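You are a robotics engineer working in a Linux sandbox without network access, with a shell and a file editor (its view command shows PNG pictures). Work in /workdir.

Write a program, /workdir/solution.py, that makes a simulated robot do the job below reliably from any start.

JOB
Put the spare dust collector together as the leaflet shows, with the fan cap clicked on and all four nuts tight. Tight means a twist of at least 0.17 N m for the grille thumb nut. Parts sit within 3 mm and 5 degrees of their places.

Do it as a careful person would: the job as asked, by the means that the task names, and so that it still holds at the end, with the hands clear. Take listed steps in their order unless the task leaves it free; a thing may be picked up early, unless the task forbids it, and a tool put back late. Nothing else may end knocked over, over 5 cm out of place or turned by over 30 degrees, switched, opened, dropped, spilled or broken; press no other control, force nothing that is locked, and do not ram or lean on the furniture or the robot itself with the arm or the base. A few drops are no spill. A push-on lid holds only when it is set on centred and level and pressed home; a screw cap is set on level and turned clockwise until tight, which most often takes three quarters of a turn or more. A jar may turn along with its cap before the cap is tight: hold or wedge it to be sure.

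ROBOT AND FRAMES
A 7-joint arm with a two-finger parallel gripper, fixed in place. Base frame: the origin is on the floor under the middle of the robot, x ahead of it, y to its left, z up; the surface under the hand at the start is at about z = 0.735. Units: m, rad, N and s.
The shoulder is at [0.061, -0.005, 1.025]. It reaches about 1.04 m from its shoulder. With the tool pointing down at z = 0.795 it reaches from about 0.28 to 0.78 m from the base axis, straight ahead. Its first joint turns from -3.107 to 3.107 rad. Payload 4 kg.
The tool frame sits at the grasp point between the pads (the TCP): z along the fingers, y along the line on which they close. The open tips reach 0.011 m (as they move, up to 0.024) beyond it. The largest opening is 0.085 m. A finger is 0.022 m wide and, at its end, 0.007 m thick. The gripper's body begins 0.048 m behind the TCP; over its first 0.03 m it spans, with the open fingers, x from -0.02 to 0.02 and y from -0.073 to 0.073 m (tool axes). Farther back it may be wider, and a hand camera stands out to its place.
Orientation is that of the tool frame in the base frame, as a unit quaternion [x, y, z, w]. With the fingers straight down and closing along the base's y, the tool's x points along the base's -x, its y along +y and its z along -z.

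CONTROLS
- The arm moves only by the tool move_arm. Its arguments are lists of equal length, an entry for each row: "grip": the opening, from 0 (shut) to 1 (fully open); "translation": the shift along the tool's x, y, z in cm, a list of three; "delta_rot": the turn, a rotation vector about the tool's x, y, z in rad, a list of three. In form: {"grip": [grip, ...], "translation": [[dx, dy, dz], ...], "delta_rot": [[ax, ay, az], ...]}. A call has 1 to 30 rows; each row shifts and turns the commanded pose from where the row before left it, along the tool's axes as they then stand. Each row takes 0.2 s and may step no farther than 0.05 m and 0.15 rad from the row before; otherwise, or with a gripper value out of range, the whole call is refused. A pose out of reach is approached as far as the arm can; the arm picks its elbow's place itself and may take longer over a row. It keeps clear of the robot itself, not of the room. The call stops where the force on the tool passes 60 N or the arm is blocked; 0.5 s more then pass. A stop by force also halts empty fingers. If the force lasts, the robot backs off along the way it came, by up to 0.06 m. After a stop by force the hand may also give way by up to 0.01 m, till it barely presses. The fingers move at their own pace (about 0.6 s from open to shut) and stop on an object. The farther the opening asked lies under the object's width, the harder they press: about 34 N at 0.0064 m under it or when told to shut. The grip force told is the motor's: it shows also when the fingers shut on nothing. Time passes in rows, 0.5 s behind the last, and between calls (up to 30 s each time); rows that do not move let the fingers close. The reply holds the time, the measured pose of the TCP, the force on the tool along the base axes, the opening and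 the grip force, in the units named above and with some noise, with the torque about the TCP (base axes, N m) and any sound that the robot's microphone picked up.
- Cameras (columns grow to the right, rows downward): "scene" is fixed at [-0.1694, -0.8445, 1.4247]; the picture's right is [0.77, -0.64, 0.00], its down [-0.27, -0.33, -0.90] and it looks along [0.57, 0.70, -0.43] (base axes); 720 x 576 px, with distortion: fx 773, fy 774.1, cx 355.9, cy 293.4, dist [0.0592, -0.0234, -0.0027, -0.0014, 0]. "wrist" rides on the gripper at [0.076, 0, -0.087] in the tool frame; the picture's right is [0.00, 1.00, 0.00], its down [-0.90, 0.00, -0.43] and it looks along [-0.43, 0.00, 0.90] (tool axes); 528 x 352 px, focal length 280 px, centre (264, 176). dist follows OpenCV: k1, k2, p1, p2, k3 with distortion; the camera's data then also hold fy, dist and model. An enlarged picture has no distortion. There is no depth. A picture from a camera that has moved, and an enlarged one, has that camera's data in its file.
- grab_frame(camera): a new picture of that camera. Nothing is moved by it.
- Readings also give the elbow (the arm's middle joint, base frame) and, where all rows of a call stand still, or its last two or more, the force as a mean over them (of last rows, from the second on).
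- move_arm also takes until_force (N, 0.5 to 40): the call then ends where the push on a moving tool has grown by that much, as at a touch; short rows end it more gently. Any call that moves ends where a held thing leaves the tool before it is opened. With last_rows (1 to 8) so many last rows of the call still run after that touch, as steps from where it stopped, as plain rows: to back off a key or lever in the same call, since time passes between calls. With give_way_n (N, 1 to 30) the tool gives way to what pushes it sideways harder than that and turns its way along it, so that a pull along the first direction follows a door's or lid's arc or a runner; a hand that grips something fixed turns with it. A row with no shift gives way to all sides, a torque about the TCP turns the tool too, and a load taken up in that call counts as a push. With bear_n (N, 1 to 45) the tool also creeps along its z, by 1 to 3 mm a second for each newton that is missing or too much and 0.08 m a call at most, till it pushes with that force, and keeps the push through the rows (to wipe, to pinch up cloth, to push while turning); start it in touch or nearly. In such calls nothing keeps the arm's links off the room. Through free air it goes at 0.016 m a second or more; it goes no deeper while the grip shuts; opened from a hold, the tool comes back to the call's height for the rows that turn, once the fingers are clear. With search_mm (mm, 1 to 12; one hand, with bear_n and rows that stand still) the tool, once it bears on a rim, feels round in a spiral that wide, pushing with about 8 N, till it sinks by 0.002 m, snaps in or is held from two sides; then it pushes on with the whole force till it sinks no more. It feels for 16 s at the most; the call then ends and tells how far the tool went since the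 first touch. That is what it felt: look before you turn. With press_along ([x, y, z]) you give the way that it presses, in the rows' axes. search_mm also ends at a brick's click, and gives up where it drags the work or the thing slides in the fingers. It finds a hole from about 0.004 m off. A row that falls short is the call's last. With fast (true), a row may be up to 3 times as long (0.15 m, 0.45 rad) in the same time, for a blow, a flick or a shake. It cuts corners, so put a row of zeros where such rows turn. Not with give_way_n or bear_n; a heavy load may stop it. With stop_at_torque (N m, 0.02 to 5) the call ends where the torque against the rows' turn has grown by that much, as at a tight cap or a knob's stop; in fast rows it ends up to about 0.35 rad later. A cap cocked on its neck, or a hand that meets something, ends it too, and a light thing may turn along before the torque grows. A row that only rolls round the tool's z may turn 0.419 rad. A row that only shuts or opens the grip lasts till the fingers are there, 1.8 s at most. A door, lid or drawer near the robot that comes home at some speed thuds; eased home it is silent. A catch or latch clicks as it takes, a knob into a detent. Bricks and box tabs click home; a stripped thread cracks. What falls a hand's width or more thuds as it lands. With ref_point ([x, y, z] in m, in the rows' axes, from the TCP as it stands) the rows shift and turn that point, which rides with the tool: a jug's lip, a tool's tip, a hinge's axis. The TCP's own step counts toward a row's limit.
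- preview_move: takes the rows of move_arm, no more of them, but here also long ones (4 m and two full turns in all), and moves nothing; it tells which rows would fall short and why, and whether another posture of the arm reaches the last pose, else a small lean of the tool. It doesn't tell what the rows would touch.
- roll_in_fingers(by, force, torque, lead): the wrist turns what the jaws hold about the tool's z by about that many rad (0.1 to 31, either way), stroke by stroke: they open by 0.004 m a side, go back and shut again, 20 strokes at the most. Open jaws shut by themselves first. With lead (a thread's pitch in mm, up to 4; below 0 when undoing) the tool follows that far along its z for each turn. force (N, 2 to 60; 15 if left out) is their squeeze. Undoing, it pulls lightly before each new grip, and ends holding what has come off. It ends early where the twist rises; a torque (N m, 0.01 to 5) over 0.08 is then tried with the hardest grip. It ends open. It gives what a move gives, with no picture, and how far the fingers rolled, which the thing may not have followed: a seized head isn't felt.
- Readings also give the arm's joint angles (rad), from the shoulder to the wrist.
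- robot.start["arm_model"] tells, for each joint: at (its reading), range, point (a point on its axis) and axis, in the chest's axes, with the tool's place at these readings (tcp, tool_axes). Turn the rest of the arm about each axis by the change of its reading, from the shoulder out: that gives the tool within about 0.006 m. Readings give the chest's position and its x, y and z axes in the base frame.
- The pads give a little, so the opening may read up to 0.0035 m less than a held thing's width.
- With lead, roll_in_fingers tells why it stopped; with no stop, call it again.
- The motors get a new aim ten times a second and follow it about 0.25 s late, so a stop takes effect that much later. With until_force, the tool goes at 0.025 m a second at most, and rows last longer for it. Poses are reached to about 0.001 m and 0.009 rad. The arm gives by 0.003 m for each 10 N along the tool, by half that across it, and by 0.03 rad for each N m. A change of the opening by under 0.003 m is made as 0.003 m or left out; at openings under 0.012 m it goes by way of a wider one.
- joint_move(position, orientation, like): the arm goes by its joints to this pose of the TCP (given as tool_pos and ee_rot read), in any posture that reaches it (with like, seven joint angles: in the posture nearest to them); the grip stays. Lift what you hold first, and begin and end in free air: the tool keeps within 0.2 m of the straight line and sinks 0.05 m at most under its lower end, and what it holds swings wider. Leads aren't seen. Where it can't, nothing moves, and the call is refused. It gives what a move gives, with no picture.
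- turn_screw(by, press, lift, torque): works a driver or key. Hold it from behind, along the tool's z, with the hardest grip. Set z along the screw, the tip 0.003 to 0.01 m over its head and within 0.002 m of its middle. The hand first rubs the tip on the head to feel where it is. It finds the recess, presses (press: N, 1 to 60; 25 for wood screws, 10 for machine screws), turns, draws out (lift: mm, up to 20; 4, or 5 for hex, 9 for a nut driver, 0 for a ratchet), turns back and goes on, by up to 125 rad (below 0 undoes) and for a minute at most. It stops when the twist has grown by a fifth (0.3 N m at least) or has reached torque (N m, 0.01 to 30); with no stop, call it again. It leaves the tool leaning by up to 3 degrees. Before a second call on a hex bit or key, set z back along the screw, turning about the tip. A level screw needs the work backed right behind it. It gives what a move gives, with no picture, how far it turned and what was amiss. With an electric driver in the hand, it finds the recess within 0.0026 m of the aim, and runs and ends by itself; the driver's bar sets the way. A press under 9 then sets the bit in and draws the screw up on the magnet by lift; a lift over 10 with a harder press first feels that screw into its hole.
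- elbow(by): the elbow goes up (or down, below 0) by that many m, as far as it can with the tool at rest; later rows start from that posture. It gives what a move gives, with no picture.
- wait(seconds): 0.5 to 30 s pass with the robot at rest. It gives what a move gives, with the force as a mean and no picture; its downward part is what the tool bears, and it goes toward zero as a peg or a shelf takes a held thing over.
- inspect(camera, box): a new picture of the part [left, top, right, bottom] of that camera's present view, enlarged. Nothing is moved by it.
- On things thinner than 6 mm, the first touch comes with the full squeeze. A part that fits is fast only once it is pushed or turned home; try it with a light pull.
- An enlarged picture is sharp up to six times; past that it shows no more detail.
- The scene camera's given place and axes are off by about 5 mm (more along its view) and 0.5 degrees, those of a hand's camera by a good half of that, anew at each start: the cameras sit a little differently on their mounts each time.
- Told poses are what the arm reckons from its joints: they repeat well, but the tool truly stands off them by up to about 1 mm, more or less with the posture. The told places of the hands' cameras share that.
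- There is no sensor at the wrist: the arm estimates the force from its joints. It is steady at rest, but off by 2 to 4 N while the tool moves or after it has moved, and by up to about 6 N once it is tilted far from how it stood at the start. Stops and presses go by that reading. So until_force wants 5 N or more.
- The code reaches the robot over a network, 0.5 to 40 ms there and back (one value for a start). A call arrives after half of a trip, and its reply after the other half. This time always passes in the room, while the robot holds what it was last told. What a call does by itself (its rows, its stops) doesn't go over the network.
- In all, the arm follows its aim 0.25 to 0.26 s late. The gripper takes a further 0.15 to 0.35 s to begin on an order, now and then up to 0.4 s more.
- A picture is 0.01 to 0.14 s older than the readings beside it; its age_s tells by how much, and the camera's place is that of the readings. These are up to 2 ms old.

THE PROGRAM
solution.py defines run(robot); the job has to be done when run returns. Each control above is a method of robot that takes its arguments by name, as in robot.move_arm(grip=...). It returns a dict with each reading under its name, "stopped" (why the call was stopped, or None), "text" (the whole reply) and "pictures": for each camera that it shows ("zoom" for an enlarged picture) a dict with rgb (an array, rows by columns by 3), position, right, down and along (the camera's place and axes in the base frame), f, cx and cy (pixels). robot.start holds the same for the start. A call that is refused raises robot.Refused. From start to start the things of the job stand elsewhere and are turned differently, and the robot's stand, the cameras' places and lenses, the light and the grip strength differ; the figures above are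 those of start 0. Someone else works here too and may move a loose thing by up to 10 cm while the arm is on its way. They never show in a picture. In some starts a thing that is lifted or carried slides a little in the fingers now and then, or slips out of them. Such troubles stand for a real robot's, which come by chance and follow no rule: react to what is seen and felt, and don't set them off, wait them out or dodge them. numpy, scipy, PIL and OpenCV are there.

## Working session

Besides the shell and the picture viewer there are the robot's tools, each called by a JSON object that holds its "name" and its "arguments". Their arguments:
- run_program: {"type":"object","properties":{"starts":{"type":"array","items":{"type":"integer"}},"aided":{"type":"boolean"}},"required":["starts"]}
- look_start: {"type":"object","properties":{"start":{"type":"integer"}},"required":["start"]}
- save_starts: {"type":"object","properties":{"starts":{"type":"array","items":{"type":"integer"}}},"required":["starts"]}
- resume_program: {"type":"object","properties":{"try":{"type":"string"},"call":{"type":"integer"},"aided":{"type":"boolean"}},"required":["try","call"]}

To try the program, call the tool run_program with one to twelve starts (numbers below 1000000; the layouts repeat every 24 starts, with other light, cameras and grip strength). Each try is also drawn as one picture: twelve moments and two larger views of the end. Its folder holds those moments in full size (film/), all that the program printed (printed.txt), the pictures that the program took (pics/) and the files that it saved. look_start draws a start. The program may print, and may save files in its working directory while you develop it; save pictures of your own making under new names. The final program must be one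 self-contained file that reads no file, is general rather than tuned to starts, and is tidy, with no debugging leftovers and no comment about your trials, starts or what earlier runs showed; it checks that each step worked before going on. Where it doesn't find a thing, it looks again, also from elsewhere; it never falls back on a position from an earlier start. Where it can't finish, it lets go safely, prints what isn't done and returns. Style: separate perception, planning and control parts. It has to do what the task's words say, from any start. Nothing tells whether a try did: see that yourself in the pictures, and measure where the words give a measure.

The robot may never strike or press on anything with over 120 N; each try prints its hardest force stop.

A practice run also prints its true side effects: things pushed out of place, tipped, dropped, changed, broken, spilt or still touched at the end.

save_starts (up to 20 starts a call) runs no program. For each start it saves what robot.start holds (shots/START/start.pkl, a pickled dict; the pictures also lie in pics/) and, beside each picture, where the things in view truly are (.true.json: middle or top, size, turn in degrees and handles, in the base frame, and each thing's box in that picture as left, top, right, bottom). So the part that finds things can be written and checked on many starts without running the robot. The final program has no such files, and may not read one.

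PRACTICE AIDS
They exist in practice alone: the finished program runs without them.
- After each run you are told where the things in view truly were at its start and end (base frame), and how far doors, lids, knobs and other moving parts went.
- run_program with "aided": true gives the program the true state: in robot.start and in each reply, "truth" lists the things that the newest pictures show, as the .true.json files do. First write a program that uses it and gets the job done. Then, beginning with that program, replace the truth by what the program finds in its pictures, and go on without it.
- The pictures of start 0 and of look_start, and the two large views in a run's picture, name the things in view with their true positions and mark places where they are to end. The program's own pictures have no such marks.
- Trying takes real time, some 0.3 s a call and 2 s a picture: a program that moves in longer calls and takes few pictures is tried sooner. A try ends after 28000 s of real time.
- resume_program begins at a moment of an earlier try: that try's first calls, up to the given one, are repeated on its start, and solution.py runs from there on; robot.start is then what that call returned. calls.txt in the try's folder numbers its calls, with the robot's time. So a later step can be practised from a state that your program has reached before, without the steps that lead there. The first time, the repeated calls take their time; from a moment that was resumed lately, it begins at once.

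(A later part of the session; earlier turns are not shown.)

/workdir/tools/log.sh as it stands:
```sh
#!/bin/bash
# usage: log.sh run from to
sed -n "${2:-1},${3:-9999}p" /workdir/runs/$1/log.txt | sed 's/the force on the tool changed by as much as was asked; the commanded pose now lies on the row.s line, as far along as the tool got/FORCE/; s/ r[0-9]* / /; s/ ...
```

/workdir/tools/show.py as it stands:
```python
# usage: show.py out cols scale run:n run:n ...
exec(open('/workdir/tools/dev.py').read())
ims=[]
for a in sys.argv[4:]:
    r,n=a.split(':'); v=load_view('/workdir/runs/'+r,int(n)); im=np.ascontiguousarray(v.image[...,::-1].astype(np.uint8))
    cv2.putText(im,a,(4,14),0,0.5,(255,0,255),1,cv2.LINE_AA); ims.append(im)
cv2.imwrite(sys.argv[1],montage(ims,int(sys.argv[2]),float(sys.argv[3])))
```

{"name": "run_program", "arguments": {"starts": [200,201,202,203,204,205,206,207,208,210,212,220], "aided": true}}

```text
start 200: the program ran to its end; ended at 1295 s after 754 calls; force stops 0; side effects: none; picture: runs/030_start200/film.png
truly, at the start (base frame, m): dust collector housing middle [0.55, -0.068, 0.784], turned 13.0 degrees; fan motor middle [0.518, 0.155, 0.76], turned 1.0 degrees; fan wheel middle [0.679, 0.179, 0.747], turned -90.0 degrees; spacer sleeve middle [0.785, -0.058, 0.76], turned -118.0 degrees; spacer sleeve middle [0.769, -0.325, 0.764], turned 155.0 degrees; spacer sleeve middle [0.729, -0.123, 0.76], turned -168.0 degrees; spacer sleeve middle [0.67, -0.334, 0.764], turned -1.0 degrees; filter frame middle [0.695, 0.348, 0.75], turned -90.0 degrees; pleated filter middle [0.561, 0.264, 0.747], turned -166.0 degrees; pleated filter middle [0.548, -0.487, 0.747], turned 67.0 degrees; slotted grille middle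 [0.765, -0.479, 0.756], turned 95.0 degrees; wrist rest middle [0.763, 0.182, 0.751], turned -90.0 degrees; fan cap middle [0.407, 0.151, 0.74], turned 24.0 degrees; grille thumb nut middle [0.593, -0.248, 0.746], turned -90.0 degrees; grille thumb nut middle [0.631, -0.306, 0.746], turned 24.0 degrees; grille thumb nut middle [0.547, -0.381, 0.746], turned -100.0 degrees
truly, at the end (base frame, m): dust collector housing middle [0.546, -0.069, 0.784], turned 12.0 degrees; filter frame middle [0.545, -0.069, 0.807], turned -168.0 degrees; pleated filter middle [0.58, -0.061, 0.809], turned -168.0 degrees; pleated filter middle [0.511, -0.076, 0.809], turned 12.0 degrees; slotted grille middle [0.545, -0.069, 0.828], turned 12.0 degrees; wrist rest middle [0.532, -0.009, 0.834], turned -168.0 degrees; grille thumb nut middle [0.499, -0.141, 0.829], turned -138.0 degrees; grille thumb nut middle [0.618, -0.115, 0.829], turned -23.0 degrees; grille thumb nut middle [0.474, -0.022, 0.829], turned -113.0 degrees; grille thumb nut middle [0.593, 0.004, 0.829], turned 161.0 degrees; fan parts tray middle [0.645, 0.28, 0.739], turned -90.0 degrees; dust collector leaflet middle [0.914, 0.007, 0.868], turned -91.0 degrees
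The dust collector is assembled.

start 201: the program ran to its end; ended at 1208 s after 634 calls; force stops 0; side effects: none; picture: runs/030_start201/film.png
truly, at the start (base frame, m): dust collector housing middle [0.711, 0.004, 0.784], turned 139.0 degrees; fan motor middle [0.6, 0.208, 0.76], turned -90.0 degrees; fan wheel middle [0.729, 0.229, 0.747], turned -90.0 degrees; spacer sleeve middle [0.681, -0.185, 0.764], turned -142.0 degrees; spacer sleeve middle [0.733, -0.277, 0.764], turned 173.0 degrees; spacer sleeve middle [0.81, -0.177, 0.764], turned 176.0 degrees; spacer sleeve middle [0.651, -0.25, 0.764], turned -115.0 degrees; filter frame middle [0.726, 0.393, 0.75], turned 72.0 degrees; pleated filter middle [0.448, 0.227, 0.743], turned -172.0 degrees; pleated filter middle [0.603, -0.415, 0.747], turned 0.0 degrees; slotted grille middle [0.791, -0.435, 0.756], turned -47.0 degrees; wrist rest middle [0.813, 0.232, 0.751], turned -90.0 degrees; fan cap middle [0.577, 0.398, 0.744], turned -97.0 degrees; grille thumb nut middle [0.642, -0.31, 0.746], turned -144.0 degrees; grille thumb nut middle [0.689, -0.28, 0.746], turned 161.0 degrees; grille thumb nut middle [0.617, -0.172, 0.746], turned -110.0 degrees
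truly, at the end (base frame, m): dust collector housing middle [0.596, 0.029, 0.784], turned 130.0 degrees; fan motor middle [0.597, 0.029, 0.767], turned -140.0 degrees; fan wheel middle [0.596, 0.028, 0.774], turned -75.0 degrees; spacer sleeve middle [0.51, 0.036, 0.771], turned 41.0 degrees; spacer sleeve middle [0.733, -0.277, 0.764], turned 173.0 degrees; spacer sleeve middle [0.81, -0.177, 0.764], turned 176.0 degrees; spacer sleeve middle [0.647, -0.247, 0.764], turned -102.0 degrees; filter frame middle [0.726, 0.393, 0.75], turned 72.0 degrees; pleated filter middle [0.448, 0.227, 0.743], turned -172.0 degrees; pleated filter middle [0.603, -0.415, 0.747], turned 0.0 degrees; slotted grille middle [0.791, -0.435, 0.756], turned -47.0 degrees; wrist rest middle [0.813, 0.232, 0.751], turned -90.0 degrees; fan cap middle [0.597, 0.029, 0.789], turned -117.0 degrees; grille thumb nut middle [0.642, -0.31, 0.746], turned -144.0 degrees; grille thumb nut middle [0.689, -0.28, 0.746], turned 161.0 degrees; grille thumb nut middle [0.617, -0.172, 0.746], turned -110.0 degrees
Stopped: the spacer sleeve does not go into its seat.
Not done: spacer sleeve, spacer sleeve, spacer sleeve, spacer sleeve, filter frame, filter, filter, grille, thumb nut, thumb nut, thumb nut, thumb nut, wrist rest.

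start 202: the program ran to its end; ended at 1210 s after 688 calls; force stops 0; side effects: none; picture: runs/030_start202/film.png
truly, at the start (base frame, m): dust collector housing middle [0.588, 0.104, 0.784], turned -42.0 degrees; fan motor middle [0.583, 0.424, 0.76], turned -92.0 degrees; fan wheel middle [0.717, 0.332, 0.748], turned -92.0 degrees; spacer sleeve middle [0.766, 0.069, 0.76], turned 163.0 degrees; spacer sleeve middle [0.738, -0.133, 0.764], turned 63.0 degrees; spacer sleeve middle [0.738, -0.001, 0.76], turned -39.0 degrees; spacer sleeve middle [0.666, -0.134, 0.764], turned -80.0 degrees; filter frame middle [0.738, 0.5, 0.75], turned -92.0 degrees; pleated filter middle [0.586, 0.546, 0.747], turned 147.0 degrees; pleated filter middle [0.603, -0.315, 0.747], turned 0.0 degrees; slotted grille middle [0.752, -0.254, 0.756], turned -97.0 degrees; wrist rest middle [0.8, 0.332, 0.751], turned -92.0 degrees; fan cap middle [0.516, 0.331, 0.74], turned 161.0 degrees; grille thumb nut middle [0.643, -0.098, 0.746], turned -90.0 degrees; grille thumb nut middle [0.629, -0.195, 0.746], turned -19.0 degrees; grille thumb nut middle [0.594, -0.074, 0.746], turned -22.0 degrees
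truly, at the end (base frame, m): dust collector housing middle [0.584, 0.104, 0.784], turned -42.0 degrees; filter frame middle [0.584, 0.104, 0.807], turned -42.0 degrees; pleated filter middle [0.611, 0.081, 0.809], turned 138.0 degrees; pleated filter middle [0.557, 0.128, 0.809], turned 138.0 degrees; slotted grille middle [0.583, 0.104, 0.828], turned -42.0 degrees; wrist rest middle [0.625, 0.15, 0.834], turned 138.0 degrees; grille thumb nut middle [0.498, 0.099, 0.829], turned -105.0 degrees; grille thumb nut middle [0.579, 0.19, 0.829], turned 13.0 degrees; grille thumb nut middle [0.589, 0.018, 0.829], turned 74.0 degrees; grille thumb nut middle [0.67, 0.109, 0.829], turned 105.0 degrees; fan parts tray middle [0.682, 0.434, 0.739], turned -92.0 degrees
The dust collector is assembled.

start 203: the program ran to its end; ended at 1142 s after 654 calls; force stops 0; side effects: none; picture: runs/030_start203/film.png
truly, at the start (base frame, m): dust collector housing middle [0.604, 0.233, 0.784], turned -96.0 degrees; fan motor middle [0.395, 0.457, 0.757], turned -82.0 degrees; fan wheel middle [0.67, 0.42, 0.747], turned 14.0 degrees; spacer sleeve middle [0.612, 0.097, 0.76], turned 21.0 degrees; spacer sleeve middle [0.616, -0.056, 0.764], turned 102.0 degrees; spacer sleeve middle [0.734, 0.165, 0.76], turned -174.0 degrees; spacer sleeve middle [0.724, -0.064, 0.764], turned 124.0 degrees; filter frame middle [0.695, 0.598, 0.75], turned -90.0 degrees; pleated filter middle [0.539, 0.567, 0.747], turned 150.0 degrees; pleated filter middle [0.507, -0.188, 0.747], turned -179.0 degrees; slotted grille middle [0.753, -0.215, 0.756], turned 179.0 degrees; wrist rest middle [0.763, 0.432, 0.751], turned -90.0 degrees; fan cap middle [0.429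, 0.372, 0.74], turned -176.0 degrees; grille thumb nut middle [0.58, 0.01, 0.746], turned 122.0 degrees; grille thumb nut middle [0.582, -0.061, 0.746], turned -91.0 degrees; grille thumb nut middle [0.536, -0.014, 0.746], turned 176.0 degrees
truly, at the end (base frame, m): dust collector housing middle [0.603, 0.234, 0.784], turned -97.0 degrees; filter frame middle [0.603, 0.235, 0.807], turned -97.0 degrees; pleated filter middle [0.598, 0.199, 0.809], turned 83.0 degrees; pleated filter middle [0.608, 0.27, 0.809], turned -97.0 degrees; slotted grille middle [0.603, 0.235, 0.828], turned -97.0 degrees; wrist rest middle [0.665, 0.227, 0.834], turned 83.0 degrees; grille thumb nut middle [0.671, 0.287, 0.829], turned 137.0 degrees; grille thumb nut middle [0.535, 0.18, 0.829], turned -102.0 degrees; grille thumb nut middle [0.657, 0.166, 0.829], turned 140.0 degrees; grille thumb nut middle [0.55, 0.302, 0.829], turned -34.0 degrees; grille parts tray middle [0.633, -0.136, 0.741], turned -91.0 degrees
The dust collector is assembled.

start 204: the program ran to its end; ended at 1486 s after 854 calls; force stops 0; side effects: none; picture: runs/030_start204/film.png
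truly, at the start (base frame, m): dust collector housing middle [0.62, 0.219, 0.784], turned 20.0 degrees; fan motor middle [0.382, 0.565, 0.757], turned 15.0 degrees; fan wheel middle [0.634, 0.426, 0.747], turned 83.0 degrees; spacer sleeve middle [0.778, 0.065, 0.76], turned 123.0 degrees; spacer sleeve middle [0.586, 0.012, 0.764], turned -60.0 degrees; spacer sleeve middle [0.756, 0.141, 0.76], turned 33.0 degrees; spacer sleeve middle [0.757, -0.059, 0.764], turned -139.0 degrees; filter frame middle [0.695, 0.598, 0.75], turned -90.0 degrees; pleated filter middle [0.567, 0.644, 0.747], turned 9.0 degrees; pleated filter middle [0.551, -0.25, 0.747], turned -11.0 degrees; slotted grille middle [0.781, -0.228, 0.754], turned 67.0 degrees; wrist rest middle [0.763, 0.432, 0.751], turned -90.0 degrees; fan cap middle [0.362, 0.366, 0.74], turned -163.0 degrees; grille thumb nut middle [0.534, 0.062, 0.742], turned 94.0 degrees; grille thumb nut middle [0.578, -0.037, 0.746], turned -155.0 degrees; grille thumb nut middle [0.416, -0.201, 0.742], turned 123.0 degrees
truly, at the end (base frame, m): dust collector housing middle [0.618, 0.218, 0.784], turned 19.0 degrees; filter frame middle [0.617, 0.217, 0.807], turned -161.0 degrees; pleated filter middle [0.651, 0.23, 0.809], turned 19.0 degrees; pleated filter middle [0.583, 0.205, 0.809], turned -161.0 degrees; slotted grille middle [0.617, 0.217, 0.828], turned 19.0 degrees; wrist rest middle [0.597, 0.276, 0.834], turned -161.0 degrees; grille thumb nut middle [0.696, 0.181, 0.829], turned -166.0 degrees; grille thumb nut middle [0.655, 0.296, 0.829], turned -126.0 degrees; grille thumb nut middle [0.54, 0.255, 0.829], turned 164.0 degrees; grille thumb nut middle [0.581, 0.14, 0.829], turned 165.0 degrees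; fan parts tray middle [0.645, 0.53, 0.739], turned -90.0 degrees
The dust collector is assembled.

start 205: the program ran to its end; ended at 1117 s after 625 calls; force stops 0; side effects: none; picture: runs/030_start205/film.png
truly, at the start (base frame, m): dust collector housing middle [0.646, 0.129, 0.784], turned -1.0 degrees; fan motor middle [0.55, 0.358, 0.76], turned -90.0 degrees; fan wheel middle [0.679, 0.379, 0.747], turned -90.0 degrees; spacer sleeve middle [0.638, -0.028, 0.764], turned 68.0 degrees; spacer sleeve middle [0.633, -0.09, 0.764], turned -180.0 degrees; spacer sleeve middle [0.705, 0.251, 0.76], turned -25.0 degrees; spacer sleeve middle [0.628, -0.128, 0.764], turned -68.0 degrees; filter frame middle [0.695, 0.548, 0.75], turned -90.0 degrees; pleated filter middle [0.553, 0.55, 0.747], turned 0.0 degrees; pleated filter middle [0.567, -0.232, 0.747], turned -17.0 degrees; slotted grille middle [0.695, -0.248, 0.756], turned -90.0 degrees; wrist rest middle [0.763, 0.382, 0.751], turned -90.0 degrees; fan cap middle [0.444, 0.521, 0.74], turned -169.0 degrees; grille thumb nut middle [0.589, 0.012, 0.742], turned 12.0 degrees; grille thumb nut middle [0.676, -0.138, 0.746], turned -38.0 degrees; grille thumb nut middle [0.426, -0.025, 0.742], turned -128.0 degrees
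truly, at the end (base frame, m): dust collector housing middle [0.646, 0.129, 0.784], turned -2.0 degrees; filter frame middle [0.646, 0.13, 0.807], turned -2.0 degrees; pleated filter middle [0.682, 0.128, 0.809], turned -2.0 degrees; pleated filter middle [0.61, 0.131, 0.809], turned 178.0 degrees; slotted grille middle [0.646, 0.13, 0.828], turned -2.0 degrees; wrist rest middle [0.649, 0.192, 0.834], turned 178.0 degrees; grille thumb nut middle [0.705, 0.066, 0.829], turned -68.0 degrees; grille thumb nut middle [0.587, 0.192, 0.829], turned -65.0 degrees; grille thumb nut middle [0.583, 0.07, 0.829], turned -96.0 degrees; grille thumb nut middle [0.709, 0.188, 0.829], turned -2.0 degrees; grille parts tray middle [0.645, -0.18, 0.741], turned -90.0 degrees; dust collector leaflet middle [0.909, 0.124, 0.868], turned -88.0 degrees; fan parts tray middle [0.645, 0.48, 0.739], turned -90.0 degrees
The dust collector is assembled.

start 206: the program ran to its end; ended at 1084 s after 630 calls; force stops 0; side effects: none; picture: runs/030_start206/film.png
truly, at the start (base frame, m): dust collector housing middle [0.596, 0.112, 0.784], turned -174.0 degrees; fan motor middle [0.556, 0.378, 0.76], turned 156.0 degrees; fan wheel middle [0.679, 0.329, 0.747], turned -90.0 degrees; spacer sleeve middle [0.73, 0.112, 0.76], turned 142.0 degrees; spacer sleeve middle [0.768, -0.15, 0.764], turned -176.0 degrees; spacer sleeve middle [0.757, -0.012, 0.76], turned -162.0 degrees; spacer sleeve middle [0.662, -0.189, 0.764], turned -118.0 degrees; filter frame middle [0.695, 0.498, 0.75], turned -90.0 degrees; pleated filter middle [0.553, 0.5, 0.747], turned 0.0 degrees; pleated filter middle [0.56, -0.239, 0.747], turned 8.0 degrees; slotted grille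 middle [0.725, -0.316, 0.756], turned -7.0 degrees; wrist rest middle [0.763, 0.332, 0.751], turned -90.0 degrees; fan cap middle [0.397, 0.381, 0.74], turned 131.0 degrees; grille thumb nut middle [0.626, -0.159, 0.746], turned -95.0 degrees; grille thumb nut middle [0.705, -0.132, 0.746], turned -105.0 degrees; grille thumb nut middle [0.498, -0.323, 0.746], turned -133.0 degrees
truly, at the end (base frame, m): dust collector housing middle [0.596, 0.111, 0.784], turned -173.0 degrees; filter frame middle [0.596, 0.111, 0.807], turned 7.0 degrees; pleated filter middle [0.632, 0.115, 0.809], turned 7.0 degrees; pleated filter middle [0.561, 0.106, 0.809], turned -173.0 degrees; slotted grille middle [0.596, 0.11, 0.828], turned -173.0 degrees; wrist rest middle [0.604, 0.049, 0.834], turned -173.0 degrees; grille thumb nut middle [0.663, 0.057, 0.829], turned -124.0 degrees; grille thumb nut middle [0.542, 0.043, 0.829], turned -124.0 degrees; grille thumb nut middle [0.528, 0.164, 0.829], turned -125.0 degrees; grille thumb nut middle [0.649, 0.178, 0.829], turned 121.0 degrees; grille parts tray middle [0.635, -0.229, 0.741], turned -91.0 degrees; dust collector leaflet middle [0.909, 0.108, 0.868], turned -88.0 degrees
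The dust collector is assembled.

start 207: the program ran to its end; ended at 1076 s after 625 calls; force stops 0; side effects: none; picture: runs/030_start207/film.png
truly, at the start (base frame, m): dust collector housing middle [0.538, 0.157, 0.784], turned 132.0 degrees; fan motor middle [0.55, 0.526, 0.76], turned -94.0 degrees; fan wheel middle [0.655, 0.396, 0.748], turned -172.0 degrees; spacer sleeve middle [0.734, 0.178, 0.76], turned 70.0 degrees; spacer sleeve middle [0.631, -0.142, 0.764], turned -99.0 degrees; spacer sleeve middle [0.681, 0.262, 0.76], turned 88.0 degrees; spacer sleeve middle [0.694, -0.088, 0.764], turned -153.0 degrees; filter frame middle [0.695, 0.548, 0.75], turned -90.0 degrees; pleated filter middle [0.386, 0.335, 0.743], turned 140.0 degrees; pleated filter middle [0.545, -0.307, 0.747], turned 125.0 degrees; slotted grille middle [0.695, -0.248, 0.756], turned -90.0 degrees; wrist rest middle [0.763, 0.382, 0.751], turned -90.0 degrees; fan cap middle [0.543, 0.45, 0.744], turned 70.0 degrees; grille thumb nut middle [0.576, -0.127, 0.746], turned -95.0 degrees; grille thumb nut middle [0.766, -0.124, 0.746], turned -30.0 degrees; grille thumb nut middle [0.421, -0.014, 0.742], turned 45.0 degrees
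truly, at the end (base frame, m): dust collector housing middle [0.536, 0.158, 0.784], turned 132.0 degrees; filter frame middle [0.536, 0.159, 0.807], turned -48.0 degrees; pleated filter middle [0.512, 0.186, 0.809], turned 132.0 degrees; pleated filter middle [0.56, 0.132, 0.809], turned 132.0 degrees; slotted grille middle [0.537, 0.159, 0.828], turned 132.0 degrees; wrist rest middle [0.49, 0.119, 0.834], turned 132.0 degrees; grille thumb nut middle [0.542, 0.245, 0.829], turned -54.0 degrees; grille thumb nut middle [0.531, 0.072, 0.829], turned -53.0 degrees; grille thumb nut middle [0.623, 0.153, 0.829], turned 97.0 degrees; grille thumb nut middle [0.45, 0.164, 0.829], turned 99.0 degrees; grille parts tray middle [0.645, -0.18, 0.741], turned -90.0 degrees; dust collector leaflet middle [0.9, 0.15, 0.868], turned -90.0 degrees
The dust collector is assembled.

start 208: the program ran to its end; ended at 1128 s after 655 calls; force stops 0; side effects: none; picture: runs/030_start208/film.png
truly, at the start (base frame, m): dust collector housing middle [0.551, 0.261, 0.784], turned -38.0 degrees; fan motor middle [0.361, 0.443, 0.757], turned 112.0 degrees; fan wheel middle [0.679, 0.479, 0.747], turned -90.0 degrees; spacer sleeve middle [0.749, 0.219, 0.76], turned 6.0 degrees; spacer sleeve middle [0.586, 0.055, 0.764], turned -13.0 degrees; spacer sleeve middle [0.663, 0.036, 0.764], turned 39.0 degrees; spacer sleeve middle [0.691, -0.024, 0.764], turned -12.0 degrees; filter frame middle [0.626, 0.636, 0.75], turned 0.0 degrees; pleated filter middle [0.353, 0.604, 0.743], turned -155.0 degrees; pleated filter middle [0.542, -0.103, 0.747], turned 1.0 degrees; slotted grille middle [0.695, -0.148, 0.756], turned -90.0 degrees; wrist rest middle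 [0.763, 0.482, 0.751], turned -90.0 degrees; fan cap middle [0.509, 0.438, 0.744], turned 100.0 degrees; grille thumb nut middle [0.764, 0.008, 0.746], turned 21.0 degrees; grille thumb nut middle [0.587, 0.01, 0.746], turned 61.0 degrees; grille thumb nut middle [0.46, 0.073, 0.742], turned -24.0 degrees
truly, at the end (base frame, m): dust collector housing middle [0.549, 0.261, 0.784], turned -39.0 degrees; filter frame middle [0.549, 0.262, 0.807], turned -39.0 degrees; pleated filter middle [0.577, 0.239, 0.809], turned 141.0 degrees; pleated filter middle [0.521, 0.284, 0.809], turned 141.0 degrees; slotted grille middle [0.549, 0.261, 0.828], turned -39.0 degrees; wrist rest middle [0.588, 0.31, 0.834], turned 141.0 degrees; grille thumb nut middle [0.559, 0.175, 0.829], turned -13.0 degrees; grille thumb nut middle [0.464, 0.252, 0.829], turned 79.0 degrees; grille thumb nut middle [0.54, 0.347, 0.829], turned 16.0 degrees; grille thumb nut middle [0.635, 0.271, 0.829], turned 78.0 degrees; grille parts tray middle [0.645, -0.08, 0.741], turned -90.0 degrees
The dust collector is assembled.

start 210: the program ran to its end; ended at 1154 s after 663 calls; force stops 0; side effects: none; picture: runs/030_start210/film.png
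truly, at the start (base frame, m): dust collector housing middle [0.709, 0.129, 0.784], turned 164.0 degrees; fan motor middle [0.562, 0.399, 0.76], turned 112.0 degrees; fan wheel middle [0.682, 0.373, 0.748], turned 104.0 degrees; spacer sleeve middle [0.705, -0.02, 0.764], turned -174.0 degrees; spacer sleeve middle [0.673, -0.258, 0.764], turned 68.0 degrees; spacer sleeve middle [0.806, -0.024, 0.764], turned -142.0 degrees; spacer sleeve middle [0.577, 0.015, 0.76], turned -177.0 degrees; filter frame middle [0.716, 0.535, 0.75], turned -86.0 degrees; pleated filter middle [0.575, 0.528, 0.747], turned 4.0 degrees; pleated filter middle [0.591, -0.226, 0.747], turned 154.0 degrees; slotted grille middle [0.788, -0.219, 0.756], turned 87.0 degrees; wrist rest middle [0.795, 0.374, 0.751], turned -86.0 degrees; fan cap middle [0.598, 0.449, 0.744], turned 97.0 degrees; grille thumb nut middle [0.643, -0.048, 0.746], turned -90.0 degrees; grille thumb nut middle [0.643, -0.106, 0.746], turned -90.0 degrees; grille thumb nut middle [0.57, -0.035, 0.746], turned -144.0 degrees
truly, at the end (base frame, m): dust collector housing middle [0.666, 0.101, 0.784], turned 164.0 degrees; filter frame middle [0.666, 0.101, 0.807], turned -15.0 degrees; pleated filter middle [0.701, 0.092, 0.809], turned -15.0 degrees; pleated filter middle [0.631, 0.111, 0.809], turned 164.0 degrees; slotted grille middle [0.667, 0.101, 0.828], turned 165.0 degrees; wrist rest middle [0.65, 0.041, 0.834], turned 165.0 degrees; grille thumb nut middle [0.741, 0.143, 0.829], turned -160.0 degrees; grille thumb nut middle [0.591, 0.058, 0.829], turned -114.0 degrees; grille thumb nut middle [0.624, 0.176, 0.829], turned 6.0 degrees; grille thumb nut middle [0.708, 0.025, 0.829], turned -100.0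 degrees; grille parts tray middle [0.695, -0.18, 0.741], turned -90.0 degrees
The dust collector is assembled.

start 212: the program ran to its end; ended at 1221 s after 697 calls; force stops 0; side effects: none; picture: runs/030_start212/film.png
truly, at the start (base frame, m): dust collector housing middle [0.621, 0.351, 0.784], turned -153.0 degrees; fan motor middle [0.542, 0.535, 0.76], turned -85.0 degrees; fan wheel middle [0.649, 0.581, 0.747], turned -49.0 degrees; spacer sleeve middle [0.766, 0.164, 0.764], turned -79.0 degrees; spacer sleeve middle [0.636, 0.129, 0.764], turned -1.0 degrees; spacer sleeve middle [0.671, 0.18, 0.764], turned -165.0 degrees; spacer sleeve middle [0.721, 0.061, 0.764], turned -41.0 degrees; filter frame middle [0.695, 0.748, 0.75], turned -90.0 degrees; pleated filter middle [0.425, 0.563, 0.743], turned 178.0 degrees; pleated filter middle [0.543, -0.085, 0.747], turned -162.0 degrees; slotted grille middle [0.741, -0.078, 0.756], turned 160.0 degrees; wrist rest middle [0.763, 0.582, 0.751], turned -90.0 degrees; fan cap middle [0.342, 0.531, 0.74], turned -94.0 degrees; grille thumb nut middle [0.605, 0.008, 0.746], turned -62.0 degrees; grille thumb nut middle [0.774, 0.118, 0.746], turned -80.0 degrees; grille thumb nut middle [0.537, 0.152, 0.746], turned -90.0 degrees
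truly, at the end (base frame, m): dust collector housing middle [0.605, 0.318, 0.784], turned -150.0 degrees; filter frame middle [0.605, 0.319, 0.807], turned -150.0 degrees; pleated filter middle [0.575, 0.301, 0.809], turned -150.0 degrees; pleated filter middle [0.637, 0.337, 0.809], turned 30.0 degrees; slotted grille middle [0.606, 0.318, 0.828], turned -150.0 degrees; wrist rest middle [0.636, 0.265, 0.834], turned -150.0 degrees; grille thumb nut middle [0.583, 0.235, 0.829], turned -62.0 degrees; grille thumb nut middle [0.627, 0.402, 0.829], turned -31.0 degrees; grille thumb nut middle [0.521, 0.34, 0.829], turned -64.0 degrees; grille thumb nut middle [0.688, 0.296, 0.829], turned -34.0 degrees; grille parts tray middle [0.645, 0.02, 0.741], turned -90.0 degrees
The dust collector is assembled.

start 220: the program ran to its end; ended at 1158 s after 658 calls; force stops 0; side effects: none; picture: runs/030_start220/film.png
truly, at the start (base frame, m): dust collector housing middle [0.645, 0.245, 0.784], turned -16.0 degrees; fan motor middle [0.57, 0.499, 0.76], turned -43.0 degrees; fan wheel middle [0.679, 0.479, 0.748], turned -90.0 degrees; spacer sleeve middle [0.678, 0.077, 0.764], turned -42.0 degrees; spacer sleeve middle [0.59, -0.065, 0.764], turned -171.0 degrees; spacer sleeve middle [0.777, 0.141, 0.76], turned 46.0 degrees; spacer sleeve middle [0.584, -0.121, 0.764], turned 3.0 degrees; filter frame middle [0.58, 0.628, 0.75], turned -178.0 degrees; pleated filter middle [0.414, 0.58, 0.743], turned 162.0 degrees; pleated filter middle [0.564, -0.198, 0.747], turned 113.0 degrees; slotted grille middle [0.782, -0.172, 0.754], turned -120.0 degrees; wrist rest middle [0.763, 0.482, 0.751], turned -90.0 degrees; fan cap middle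 [0.4, 0.429, 0.74], turned -90.0 degrees; grille thumb nut middle [0.577, 0.078, 0.746], turned 171.0 degrees; grille thumb nut middle [0.667, -0.01, 0.746], turned 120.0 degrees; grille thumb nut middle [0.405, -0.139, 0.742], turned -92.0 degrees
truly, at the end (base frame, m): dust collector housing middle [0.623, 0.224, 0.784], turned -17.0 degrees; filter frame middle [0.623, 0.224, 0.807], turned 163.0 degrees; pleated filter middle [0.657, 0.214, 0.809], turned 163.0 degrees; pleated filter middle [0.589, 0.234, 0.809], turned 163.0 degrees; slotted grille middle [0.622, 0.224, 0.828], turned -17.0 degrees; wrist rest middle [0.64, 0.284, 0.834], turned 163.0 degrees; grille thumb nut middle [0.664, 0.148, 0.829], turned 123.0 degrees; grille thumb nut middle [0.699, 0.265, 0.829], turned 123.0 degrees; grille thumb nut middle [0.582, 0.3, 0.829], turned -61.0 degrees; grille thumb nut middle [0.547, 0.183, 0.829], turned -146.0 degrees; grille parts tray middle [0.645, -0.08, 0.741], turned -90.0 degrees
The dust collector is assembled.
```

```bash
cd /workdir && grep "FLIPPED\|HARNESS\|CRASH\|tilt 1[0-9][0-9]$\|screw DONE.*tilt 18" runs/030_start*/log.txt | cut -c1-230; for r in runs/030_*; do echo $r $(grep -c SETBACK $r/log.txt) $(grep -c "left the tool" $r/log.txt); done; grep -h "SETBACK" runs/030_start20[0-9]/log.txt runs/030_start2[12]*/log.txt | grep -v "install\|fetch S" | sed 's/^#[0-9]* t[0-9]* r[0-9]* //' | sort | uniq -c
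```

```text
runs/030_start200/log.txt:#110 t165 r206 FLIPPED NUT TRUE [ 547. -381.   11.] foot 4 yaw -100.0 tilt 0
runs/030_start204/log.txt:#53 t81 r130 HARNESS setback the thumb nut is not where it was
runs/030_start204/log.txt:#69 t105 r155 HARNESS setback the thumb nut is not where it was
runs/030_start200 2 0
runs/030_start201 9 1
runs/030_start202 4 0
runs/030_start203 1 1
runs/030_start204 10 4
runs/030_start205 0 0
runs/030_start206 1 1
runs/030_start207 0 0
runs/030_start208 0 0
runs/030_start210 2 2
runs/030_start212 2 0
runs/030_start220 2 0
      1 bring_housing_near SETBACK the housing is still too far off
      1 take SETBACK the filter frame is not where it was
      1 take SETBACK the fingers do not close on the fan cap
      1 take SETBACK the fingers met something beside the filter frame
      2 take SETBACK the thumb nut is not between the fingers
      2 take SETBACK the thumb nut is not where it was
      1 unwind SETBACK the arm finds no way to its working posture
```

```bash
cd /workdir && grep -n "install\|bring" runs/030_start201/log.txt | cut -c1-170 | head -20; tools/log.sh 030_start201 1 400 210 | awk -F'[# ]' '$2>=168 && $2<=262' | grep -v elbow
```

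```text
18:#70 t107 r152 bring_housing_near SETBACK the housing is still too far off
26:#85 t124 r167 bring_housing_near [663.9 15.3 0.0 y122.6 t0.0]
37:#104 t145 r189 install DONE motor [664.8 15.8 11.4 y122.6 t0.1] TRUE [665.  16.  33.] foot 11 yaw -147.0 tilt 0
48:#123 t166 r210 install DONE fan wheel [665.0 15.7 31.1 y122.6 t0.2] TRUE [665.  14.  39.] foot 31 yaw -82.0 tilt 0
63:#154 t206 r256 install DONE fan cap [664.9 15.8 48.2 y122.2 t0.1] TRUE [666.  16.  55.] foot 50 yaw -125.0 tilt 0
69:#164 t219 r270 install SETBACK the arm was stopped on its way
111:#285 t470 r547 install SETBACK the spacer sleeve does not go into its seat
148:#342 t583 r713 install SETBACK the spacer sleeve does not go into its seat
185:#399 t698 r868 install SETBACK the spacer sleeve does not go into its seat
222:#456 t826 r1026 install SETBACK the spacer sleeve does not go into its seat
259:#513 t942 r1170 install SETBACK the spacer sleeve does not go into its seat
296:#571 t1068 r1334 install SETBACK the spacer sleeve does not go into its seat
333:#628 t1194 r1517 install SETBACK the spacer sleeve does not go into its seat
#174 t236 examine 0.00 spacer sleeve mid [582.98 41.54 37.65] y-16 t17 TRUE [581. 35. 36.] foot 11 yaw 34.0 tilt 0
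#176 t237 examine 0.00 spacer sleeve mid [581.84 25.89 36.82] y-168 t21 TRUE [581. 35. 36.] foot 11 yaw 34.0 tilt 0
#176 t237 trace False spacer sleeve near [580.67 34.9 871.46] TRUE [581. 35. 36.] foot 11 yaw 34.0 tilt 0
#190 t258 examine 0.00 spacer sleeve mid [243.23 -286.02 11.31] y-179 t90 TRUE [651. -250. 29.] foot 4 yaw -115.0 tilt 0
#198 t275 examine 0.00 spacer sleeve mid [1080.39 -352.98 11.95] y-1 t90 TRUE [810. -177. 29.] foot 4 yaw 176.0 tilt 0
#198 t275 examine 0.00 spacer sleeve mid [1080.2 -390.01 12.1] y-0 t90 TRUE [810. -177. 29.] foot 4 yaw 176.0 tilt 0
#240 t362 examine 0.00 spacer sleeve mid [238.03 -296.43 8.35] y180 t90 TRUE [651. -250. 29.] foot 4 yaw -115.0 tilt 0
#247 t378 examine 0.00 spacer sleeve mid [1079.68 -353.9 13.33] y-1 t90 TRUE [810. -177. 29.] foot 4 yaw 176.0 tilt 0
#249 t382 examine 0.65 spacer sleeve mid [1079.76 -361.51 9.88] y-2 t90 TRUE [810. -177. 29.] foot 4 yaw 176.0 tilt 0
#249 t382 fetch False
#251 t386 match v251 spacer sleeve: sup 0.92 share 1.00 d [1.02 0.91 1.7] [-0.22 0.13 -0.04] surprise 0.8 [650.9 -250.3 3.1 y-0.1 t0.2]
#254 t389 match v254 spacer sleeve: sup 0.94 share 1.00 d [0.22 0.01 0.64] [0.1 0.04 2.67] surprise 1.4 [651.1 -250.1 3.5 y2.6 t0.2]
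#255 t391 take spacer sleeve from tilt 0 pitch 0 skew 0 at [0. 0.] w 16.0 ff 16.0 in-hand offset [0.21 0.79 0.81] [0.19 -0.05 -0.] q [-0.26 1.04 0.34 1. -0.32 1.16 -1.26]
#257 t392 match v257 spacer sleeve: sup 0.76 share 0.63 d [0.18 -0.09 -0.05] [0.15 0.38 -0.] surprise 0.6 [650.3 -249.2 24.0 y-0.1 t0.8]
#259 t396 match v259 spacer sleeve: sup 0.82 share 0.66 d [0.08 0.16 -2.97] [-0.04 -0.22 -0.] surprise 8.6 [580.1 34.7 109.1 y122.1 t0.3]
#260 t396 match v260 housing: sup 0.81 share 0.48 d [-0.47 0.04 -0.01] [-0.1 0.04 0.42] surprise 0.5 [663.9 15.7 -0.2 y122.6 t0.2]
```

```bash
cd /workdir && tools/log.sh 030_start201 64 112 190 | grep -v "elbow\|examine 0.00" | awk -F'[# ]' '$2<=176 || $2>=260'; python3 tools/show.py view/a.png 3 0.9 $(for n in 168 170 172 174 176 260; do ls runs/030_start201/v$n.pkl >/dev/null 2>&1 && echo 030_start201:$n; done); ls runs/030_start201/v1[67]*.pkl | tr '\n' ' '
```

```text
#156 t209 match v156 spacer sleeve: sup 0.97 share 1.00 d [0.8 0.57 0.35] [-0.2 -0.01 0.07] surprise 0.4 [680.4 -184.9 3.2 y0.1 t0.2]
#159 t212 match v159 spacer sleeve: sup 0.78 share 1.00 d [0.57 -0.72 1.23] [-0.75 -0.2 0.15] surprise 2.3 [681.1 -185.9 4.4 y0.2 t0.7]
#161 t214 take spacer sleeve from tilt 0 pitch 0 skew 0 at [0. 0.] w 16.0 ff 19.4 in-hand offset [-0.1 0.36 -0.6] [-0.13 -0.03 -0.] q [-0.08 1.07 0.55 0.97 -0.51 1.22 -0.75]
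#163 t216 match v163 spacer sleeve: sup 0.80 share 0.65 d [0.54 0.09 0.5] [0.31 -0.71 0.01] surprise 1.6 [681.1 -184.9 24.2 y0.1 t0.5]
#164 t219 TEXT stopped in row 15: the held thing left the tool; the commanded pose is now the measured one F [0.1 -0.7 1.] w 8.5
#164 t219 install SETBACK the arm was stopped on its way
#164 t219 put_back 
#176 t237 trace False spacer sleeve near [580.67 34.9 871.46] TRUE [581. 35. 36.] foot 11 yaw 34.0 tilt 0
#260 t396 match v260 housing: sup 0.81 share 0.48 d [-0.47 0.04 -0.01] [-0.1 0.04 0.42] surprise 0.5 [663.9 15.7 -0.2 y122.6 t0.2]
#263 t402 TEXT stopped in row 14: FORCE F [-1.6 -0.6 0.4] w 16.0
#263 t402 lower left 33.8 F [-1.6 -0.6 0.4] lateral [0.07 0.21]
#264 t403 TEXT stopped in row 4: FORCE F [-1.6 -0.7 0.6] w 16.0
#264 t403 lower left 33.8 F [-1.6 -0.7 0.6] lateral [0.25 0.19]
#265 t420 TEXT the tool went since the first touch: [-0.0023, 0.0001, -0.0047] F [-0.6 -1.55 8.37] w 16.0
#265 t420 feel_for left 29.1
#267 t421 match v267 spacer sleeve: sup 0.79 share 0.60 d [-0.44 -0.03 4.94] [0.02 1.71 -0.01] surprise 14.2 [579.1 30.8 112.1 y122.4 t1.9]
#268 t421 match v268 housing: sup 0.74 share 0.50 d [-2.98 0.47 -0.36] [0.06 -0.04 0.14] surprise 1.2 [661.0 16.3 -0.6 y122.7 t0.1]
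#271 t427 TEXT stopped in row 17: FORCE F [0.1 -0.1 -0.7] w 16.0
#271 t427 lower left 33.8 F [0.1 -0.1 -0.7] lateral [0.52 -0.02]
#272 t428 TEXT stopped in row 4: FORCE F [0.2 0.5 -0.6] w 16.0
#272 t428 lower left 33.8 F [0.2 0.5 -0.6] lateral [0.61 0.19]
#273 t445 TEXT the tool went since the first touch: [-0.0015, -0.0009, -0.0039] F [-1.47 -1.56 7.5] w 16.0
#273 t445 feel_for left 29.9
#275 t447 match v275 spacer sleeve: sup 0.84 share 0.57 d [-2.93 -0.96 3.73] [0.62 -2.93 -0.02] surprise 21.3 [567.5 30.8 108.6 y122.7 t2.5]
#276 t447 match v276 housing: sup 0.72 share 0.50 d [-6.27 1.3 0.18] [-0.01 -0.05 3.54] surprise 2.8 [654.8 17.6 -0.3 y126.3 t0.1]
#279 t452 TEXT stopped in row 16: FORCE F [-0.6 -1.1 1.9] w 16.0
#279 t452 lower left 35.3 F [-0.6 -1.1 1.9] lateral [-0.59 -0.07]
#280 t454 TEXT stopped in row 5: FORCE F [-1.1 -1.1 0.8] w 16.0
#280 t454 lower left 34.9 F [-1.1 -1.1 0.8] lateral [0.35 0.37]
#281 t468 TEXT the tool went since the first touch: [-0.0061, 0.0047, -0.0022] F [-1.09 -2.96 7.73] w 16.0
#281 t468 feel_for left 32.4
#283 t469 match v283 spacer sleeve: sup 0.84 share 0.57 d [-2.41 -1.03 0.18] [0.11 -0.63 -0.02] surprise 10.3 [560.4 36.6 105.8 y127.0 t0.5]
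#284 t469 match v284 housing: sup 0.73 share 0.50 d [-7.48 1.68 0.18] [-0.04 -0.01 -1.31] surprise 2.7 [647.3 19.2 -0.1 y124.9 t0.1]
#285 t470 install SETBACK the spacer sleeve does not go into its seat
#289 t480 let_go lean 0
runs/030_start201/v163.pkl runs/030_start201/v168.pkl runs/030_start201/v170.pkl runs/030_start201/v172.pkl runs/030_start201/v174.pkl runs/030_start201/v176.pkl runs/030_start201/v178.pkl 
```

View /workdir/view/a.png

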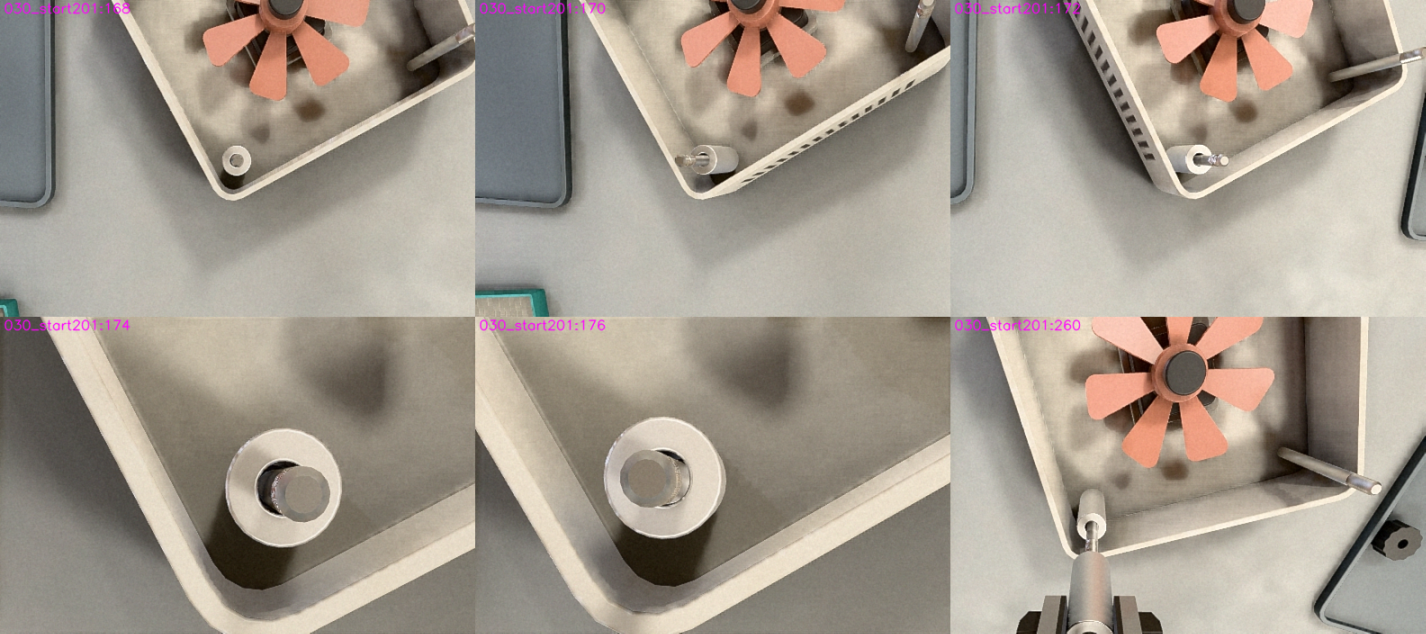

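```bash
cd /workdir && for r in 200 202 204 210 212 220 201; do echo "== $r"; grep -n "SETBACK" runs/030_start$r/log.txt | grep -v "install\|fetch S" | cut -d: -f1 | while read n; do tools/log.sh 030_start$r $((n-2)) $((n+5)) 170 | grep -v "elbow\|install SETBACK\|put_back"; echo; done; done 2>&1 | cut -c1-170 | head -90
```

```text
== 200
#339 t482 match v339 thumb nut: sup 0.89 share 1.00 d [-0.1 -0.54 0.82] [0.02 -0.1 -0.09] surprise 0.4 [390.0 -376.0 1.2 y16.2 t0.3]
#342 t486 match v342 thumb nut: sup 0.11 share 1.00 d [-4.37 2.28 1.1] [0.16 0.18 -4.19] surprise 20.9 [385.7 -373.6 2.2 y12.0 t0.4]
#342 t486 take SETBACK the thumb nut is not between the fingers
#357 t504 examine 0.26 thumb nut mid [546.78 -381.15 11.1] y20 t1 TRUE [547. -381. 11.] foot 4 yaw -100.0 tilt 0
#363 t511 examine 0.97 thumb nut mid [430.84 -291.94 7.44] y133 t0 TRUE [547. -381. 11.] foot 4 yaw -100.0 tilt 0

== 202
#95 t141 match v95 fan cap: sup 0.96 share 1.00 d [-0.1 0.26 -0.04] [-0.09 -0.07 -0.49] surprise 0.7 [516.2 331.1 0.9 y3.9 t0.3]
#98 t149 let_go lean 0
#98 t149 take SETBACK the fingers do not close on the fan cap
#113 t174 examine 0.96 fan cap mid [513.6 330.54 4.91] y-11 t0 TRUE [514. 331. 5.] foot 0 yaw 163.0 tilt 0
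#113 t174 trace True fan cap near [516.37 330.78 740.47] 

#228 t334 match v228 filter frame: sup 0.94 share 0.70 d [-0.09 -0.52 -1.91] [0. 0.03 -0.06] surprise 0.8 [374.2 439.6 0.1 y90.1 t0.0]
#230 t339 TEXT stopped in row 11: FORCE F [-0.2 -3.7 1.2] w 16.7
#230 t339 take SETBACK the fingers met something beside the filter frame
#244 t355 examine 0.99 filter frame mid [430.78 478.91 11.36] y-89 t0 TRUE [431. 479. 11.] foot 0 yaw -89.0 tilt 0
#244 t355 trace True filter frame near [374.17 439.62 746.62] 
#246 t360 match v246 filter frame: sup 0.94 share 0.70 d [0.37 -0.26 0.31] [-0.05 -0.04 -0.01] surprise 0.2 [431.1 478.7 0.2 y-89.2 t0.0]

== 204
#51 t75 find_parts sing[621.2 218.4 -0.2 y19.7 t0.1] rame[696.8 597.5 3.7 y89.7 t0.3] ille[781.0 -229.1 11.5 y67.2 t4.1] heel[633.8 424.5 4.7 y30.8 t0.5] rest[764.0 430.9
#53 t81 match v53 thumb nut: sup 0.00 share 0.00 d [0. 0. 0.] [0. 0. 0.] surprise -1.0 [417.3 -201.9 0.5 y2.0 t0.1]
#53 t81 take SETBACK the thumb nut is not where it was
#53 t81 HARNESS setback the thumb nut is not where it was
#67 t99 examine 0.90 thumb nut mid [416.96 -202. 6.34] y-58 t0 TRUE [416. -201. 7.] foot 0 yaw 123.0 tilt 0
#67 t99 trace True thumb nut near [417.3 -201.89 742.4] 
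#69 t105 match v69 thumb nut: sup 0.00 share 0.00 d [0. 0. 0.] [0. 0. 0.] surprise -1.0 [535.2 62.3 -0.9 y4.8 t0.2]

#67 t99 trace True thumb nut near [417.3 -201.89 742.4] 
#69 t105 match v69 thumb nut: sup 0.00 share 0.00 d [0. 0. 0.] [0. 0. 0.] surprise -1.0 [535.2 62.3 -0.9 y4.8 t0.2]
#69 t105 take SETBACK the thumb nut is not where it was
#69 t105 HARNESS setback the thumb nut is not where it was
#83 t124 examine 0.91 thumb nut mid [533.84 62.09 7.29] y4 t0 TRUE [534. 62. 7.] foot 0 yaw 94.0 tilt 0
#83 t124 trace True thumb nut near [535.25 62.26 741.08] 
#83 t124 bring_housing_near [621.2 218.4 -0.2 y19.7 t0.1]

#343 t485 match v343 filter frame: sup 0.19 share 0.67 d [-1.55 -3.07 5.07] [-0.38 0.02 0.63] surprise 2.3 [316.7 448.1 7.1 y-119.2 t0.4]
#343 t485 take SETBACK the filter frame is not where it was
#357 t500 examine 0.97 filter frame mid [295.4 368.65 11.39] y-119 t0 TRUE [295. 369. 11.] foot 0 yaw 61.0 tilt 0
#357 t500 trace True filter frame near [318.26 451.19 748.5] 
#358 t504 TEXT out of reach, approached as far as the arm can: row 12 (row 12: the arm would meet the robot's body; short by 0.001 m and 0.052 rad) F [1.2 1.8 0.8] w 16.9

== 210
== 212
#247 t328 unwind SETBACK the arm finds no way to its working posture
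#252 t339 let_go lean 0

== 220
#373 t593 match v373 thumb nut: sup 0.90 share 1.00 d [0.02 -1.04 -0.26] [-0.19 -0.1 -0.28] surprise 0.4 [404.3 -138.4 1.5 y-2.3 t0.2]
#376 t598 match v376 thumb nut: sup 0.08 share 1.00 d [-0.37 -3.95 0.7] [-0.16 0.05 -1.5] surprise 15.3 [403.9 -142.4 2.2 y-3.8 t0.2]
#376 t598 take SETBACK the thumb nut is not between the fingers
#391 t619 examine 0.94 thumb nut mid [344.01 -93.82 7.37] y-124 t0 TRUE [344. -94. 7.] foot 0 yaw -94.0 tilt 0
#391 t619 trace True thumb nut near [404.31 -138.41 743.46] 

== 201
#68 t103 let_go lean 0
#70 t107 seek_assembly 
#70 t107 bring_housing_near SETBACK the housing is still too far off
#74 t110 seek_assembly 
#76 t113 match v76 housing: sup 0.93 share 0.65 d [0.43 0.26 -0.45] [-0.06 0.17 -0.04] surprise 0.3 [671.4 14.8 -0.5 y134.3 t0.2]
#79 t116 match v79 housing: sup 0.81 share 0.51 d [0.42 0.17 0.54] [-0.08 -0.05 0.03] surprise 1.9 [671.9 14.9 0.1 y134.3 t0.2]
#80 t117 take housing from tilt 0 pitch 0 skew 0 at [-78.2 0.] w 3.7 ff 21.7 in-hand offset [-0. 0.28 0.6] [0.09 0. 0.] q [-0.02 1.09 0.12 0.84 -0.11 1.22 0.89]
```

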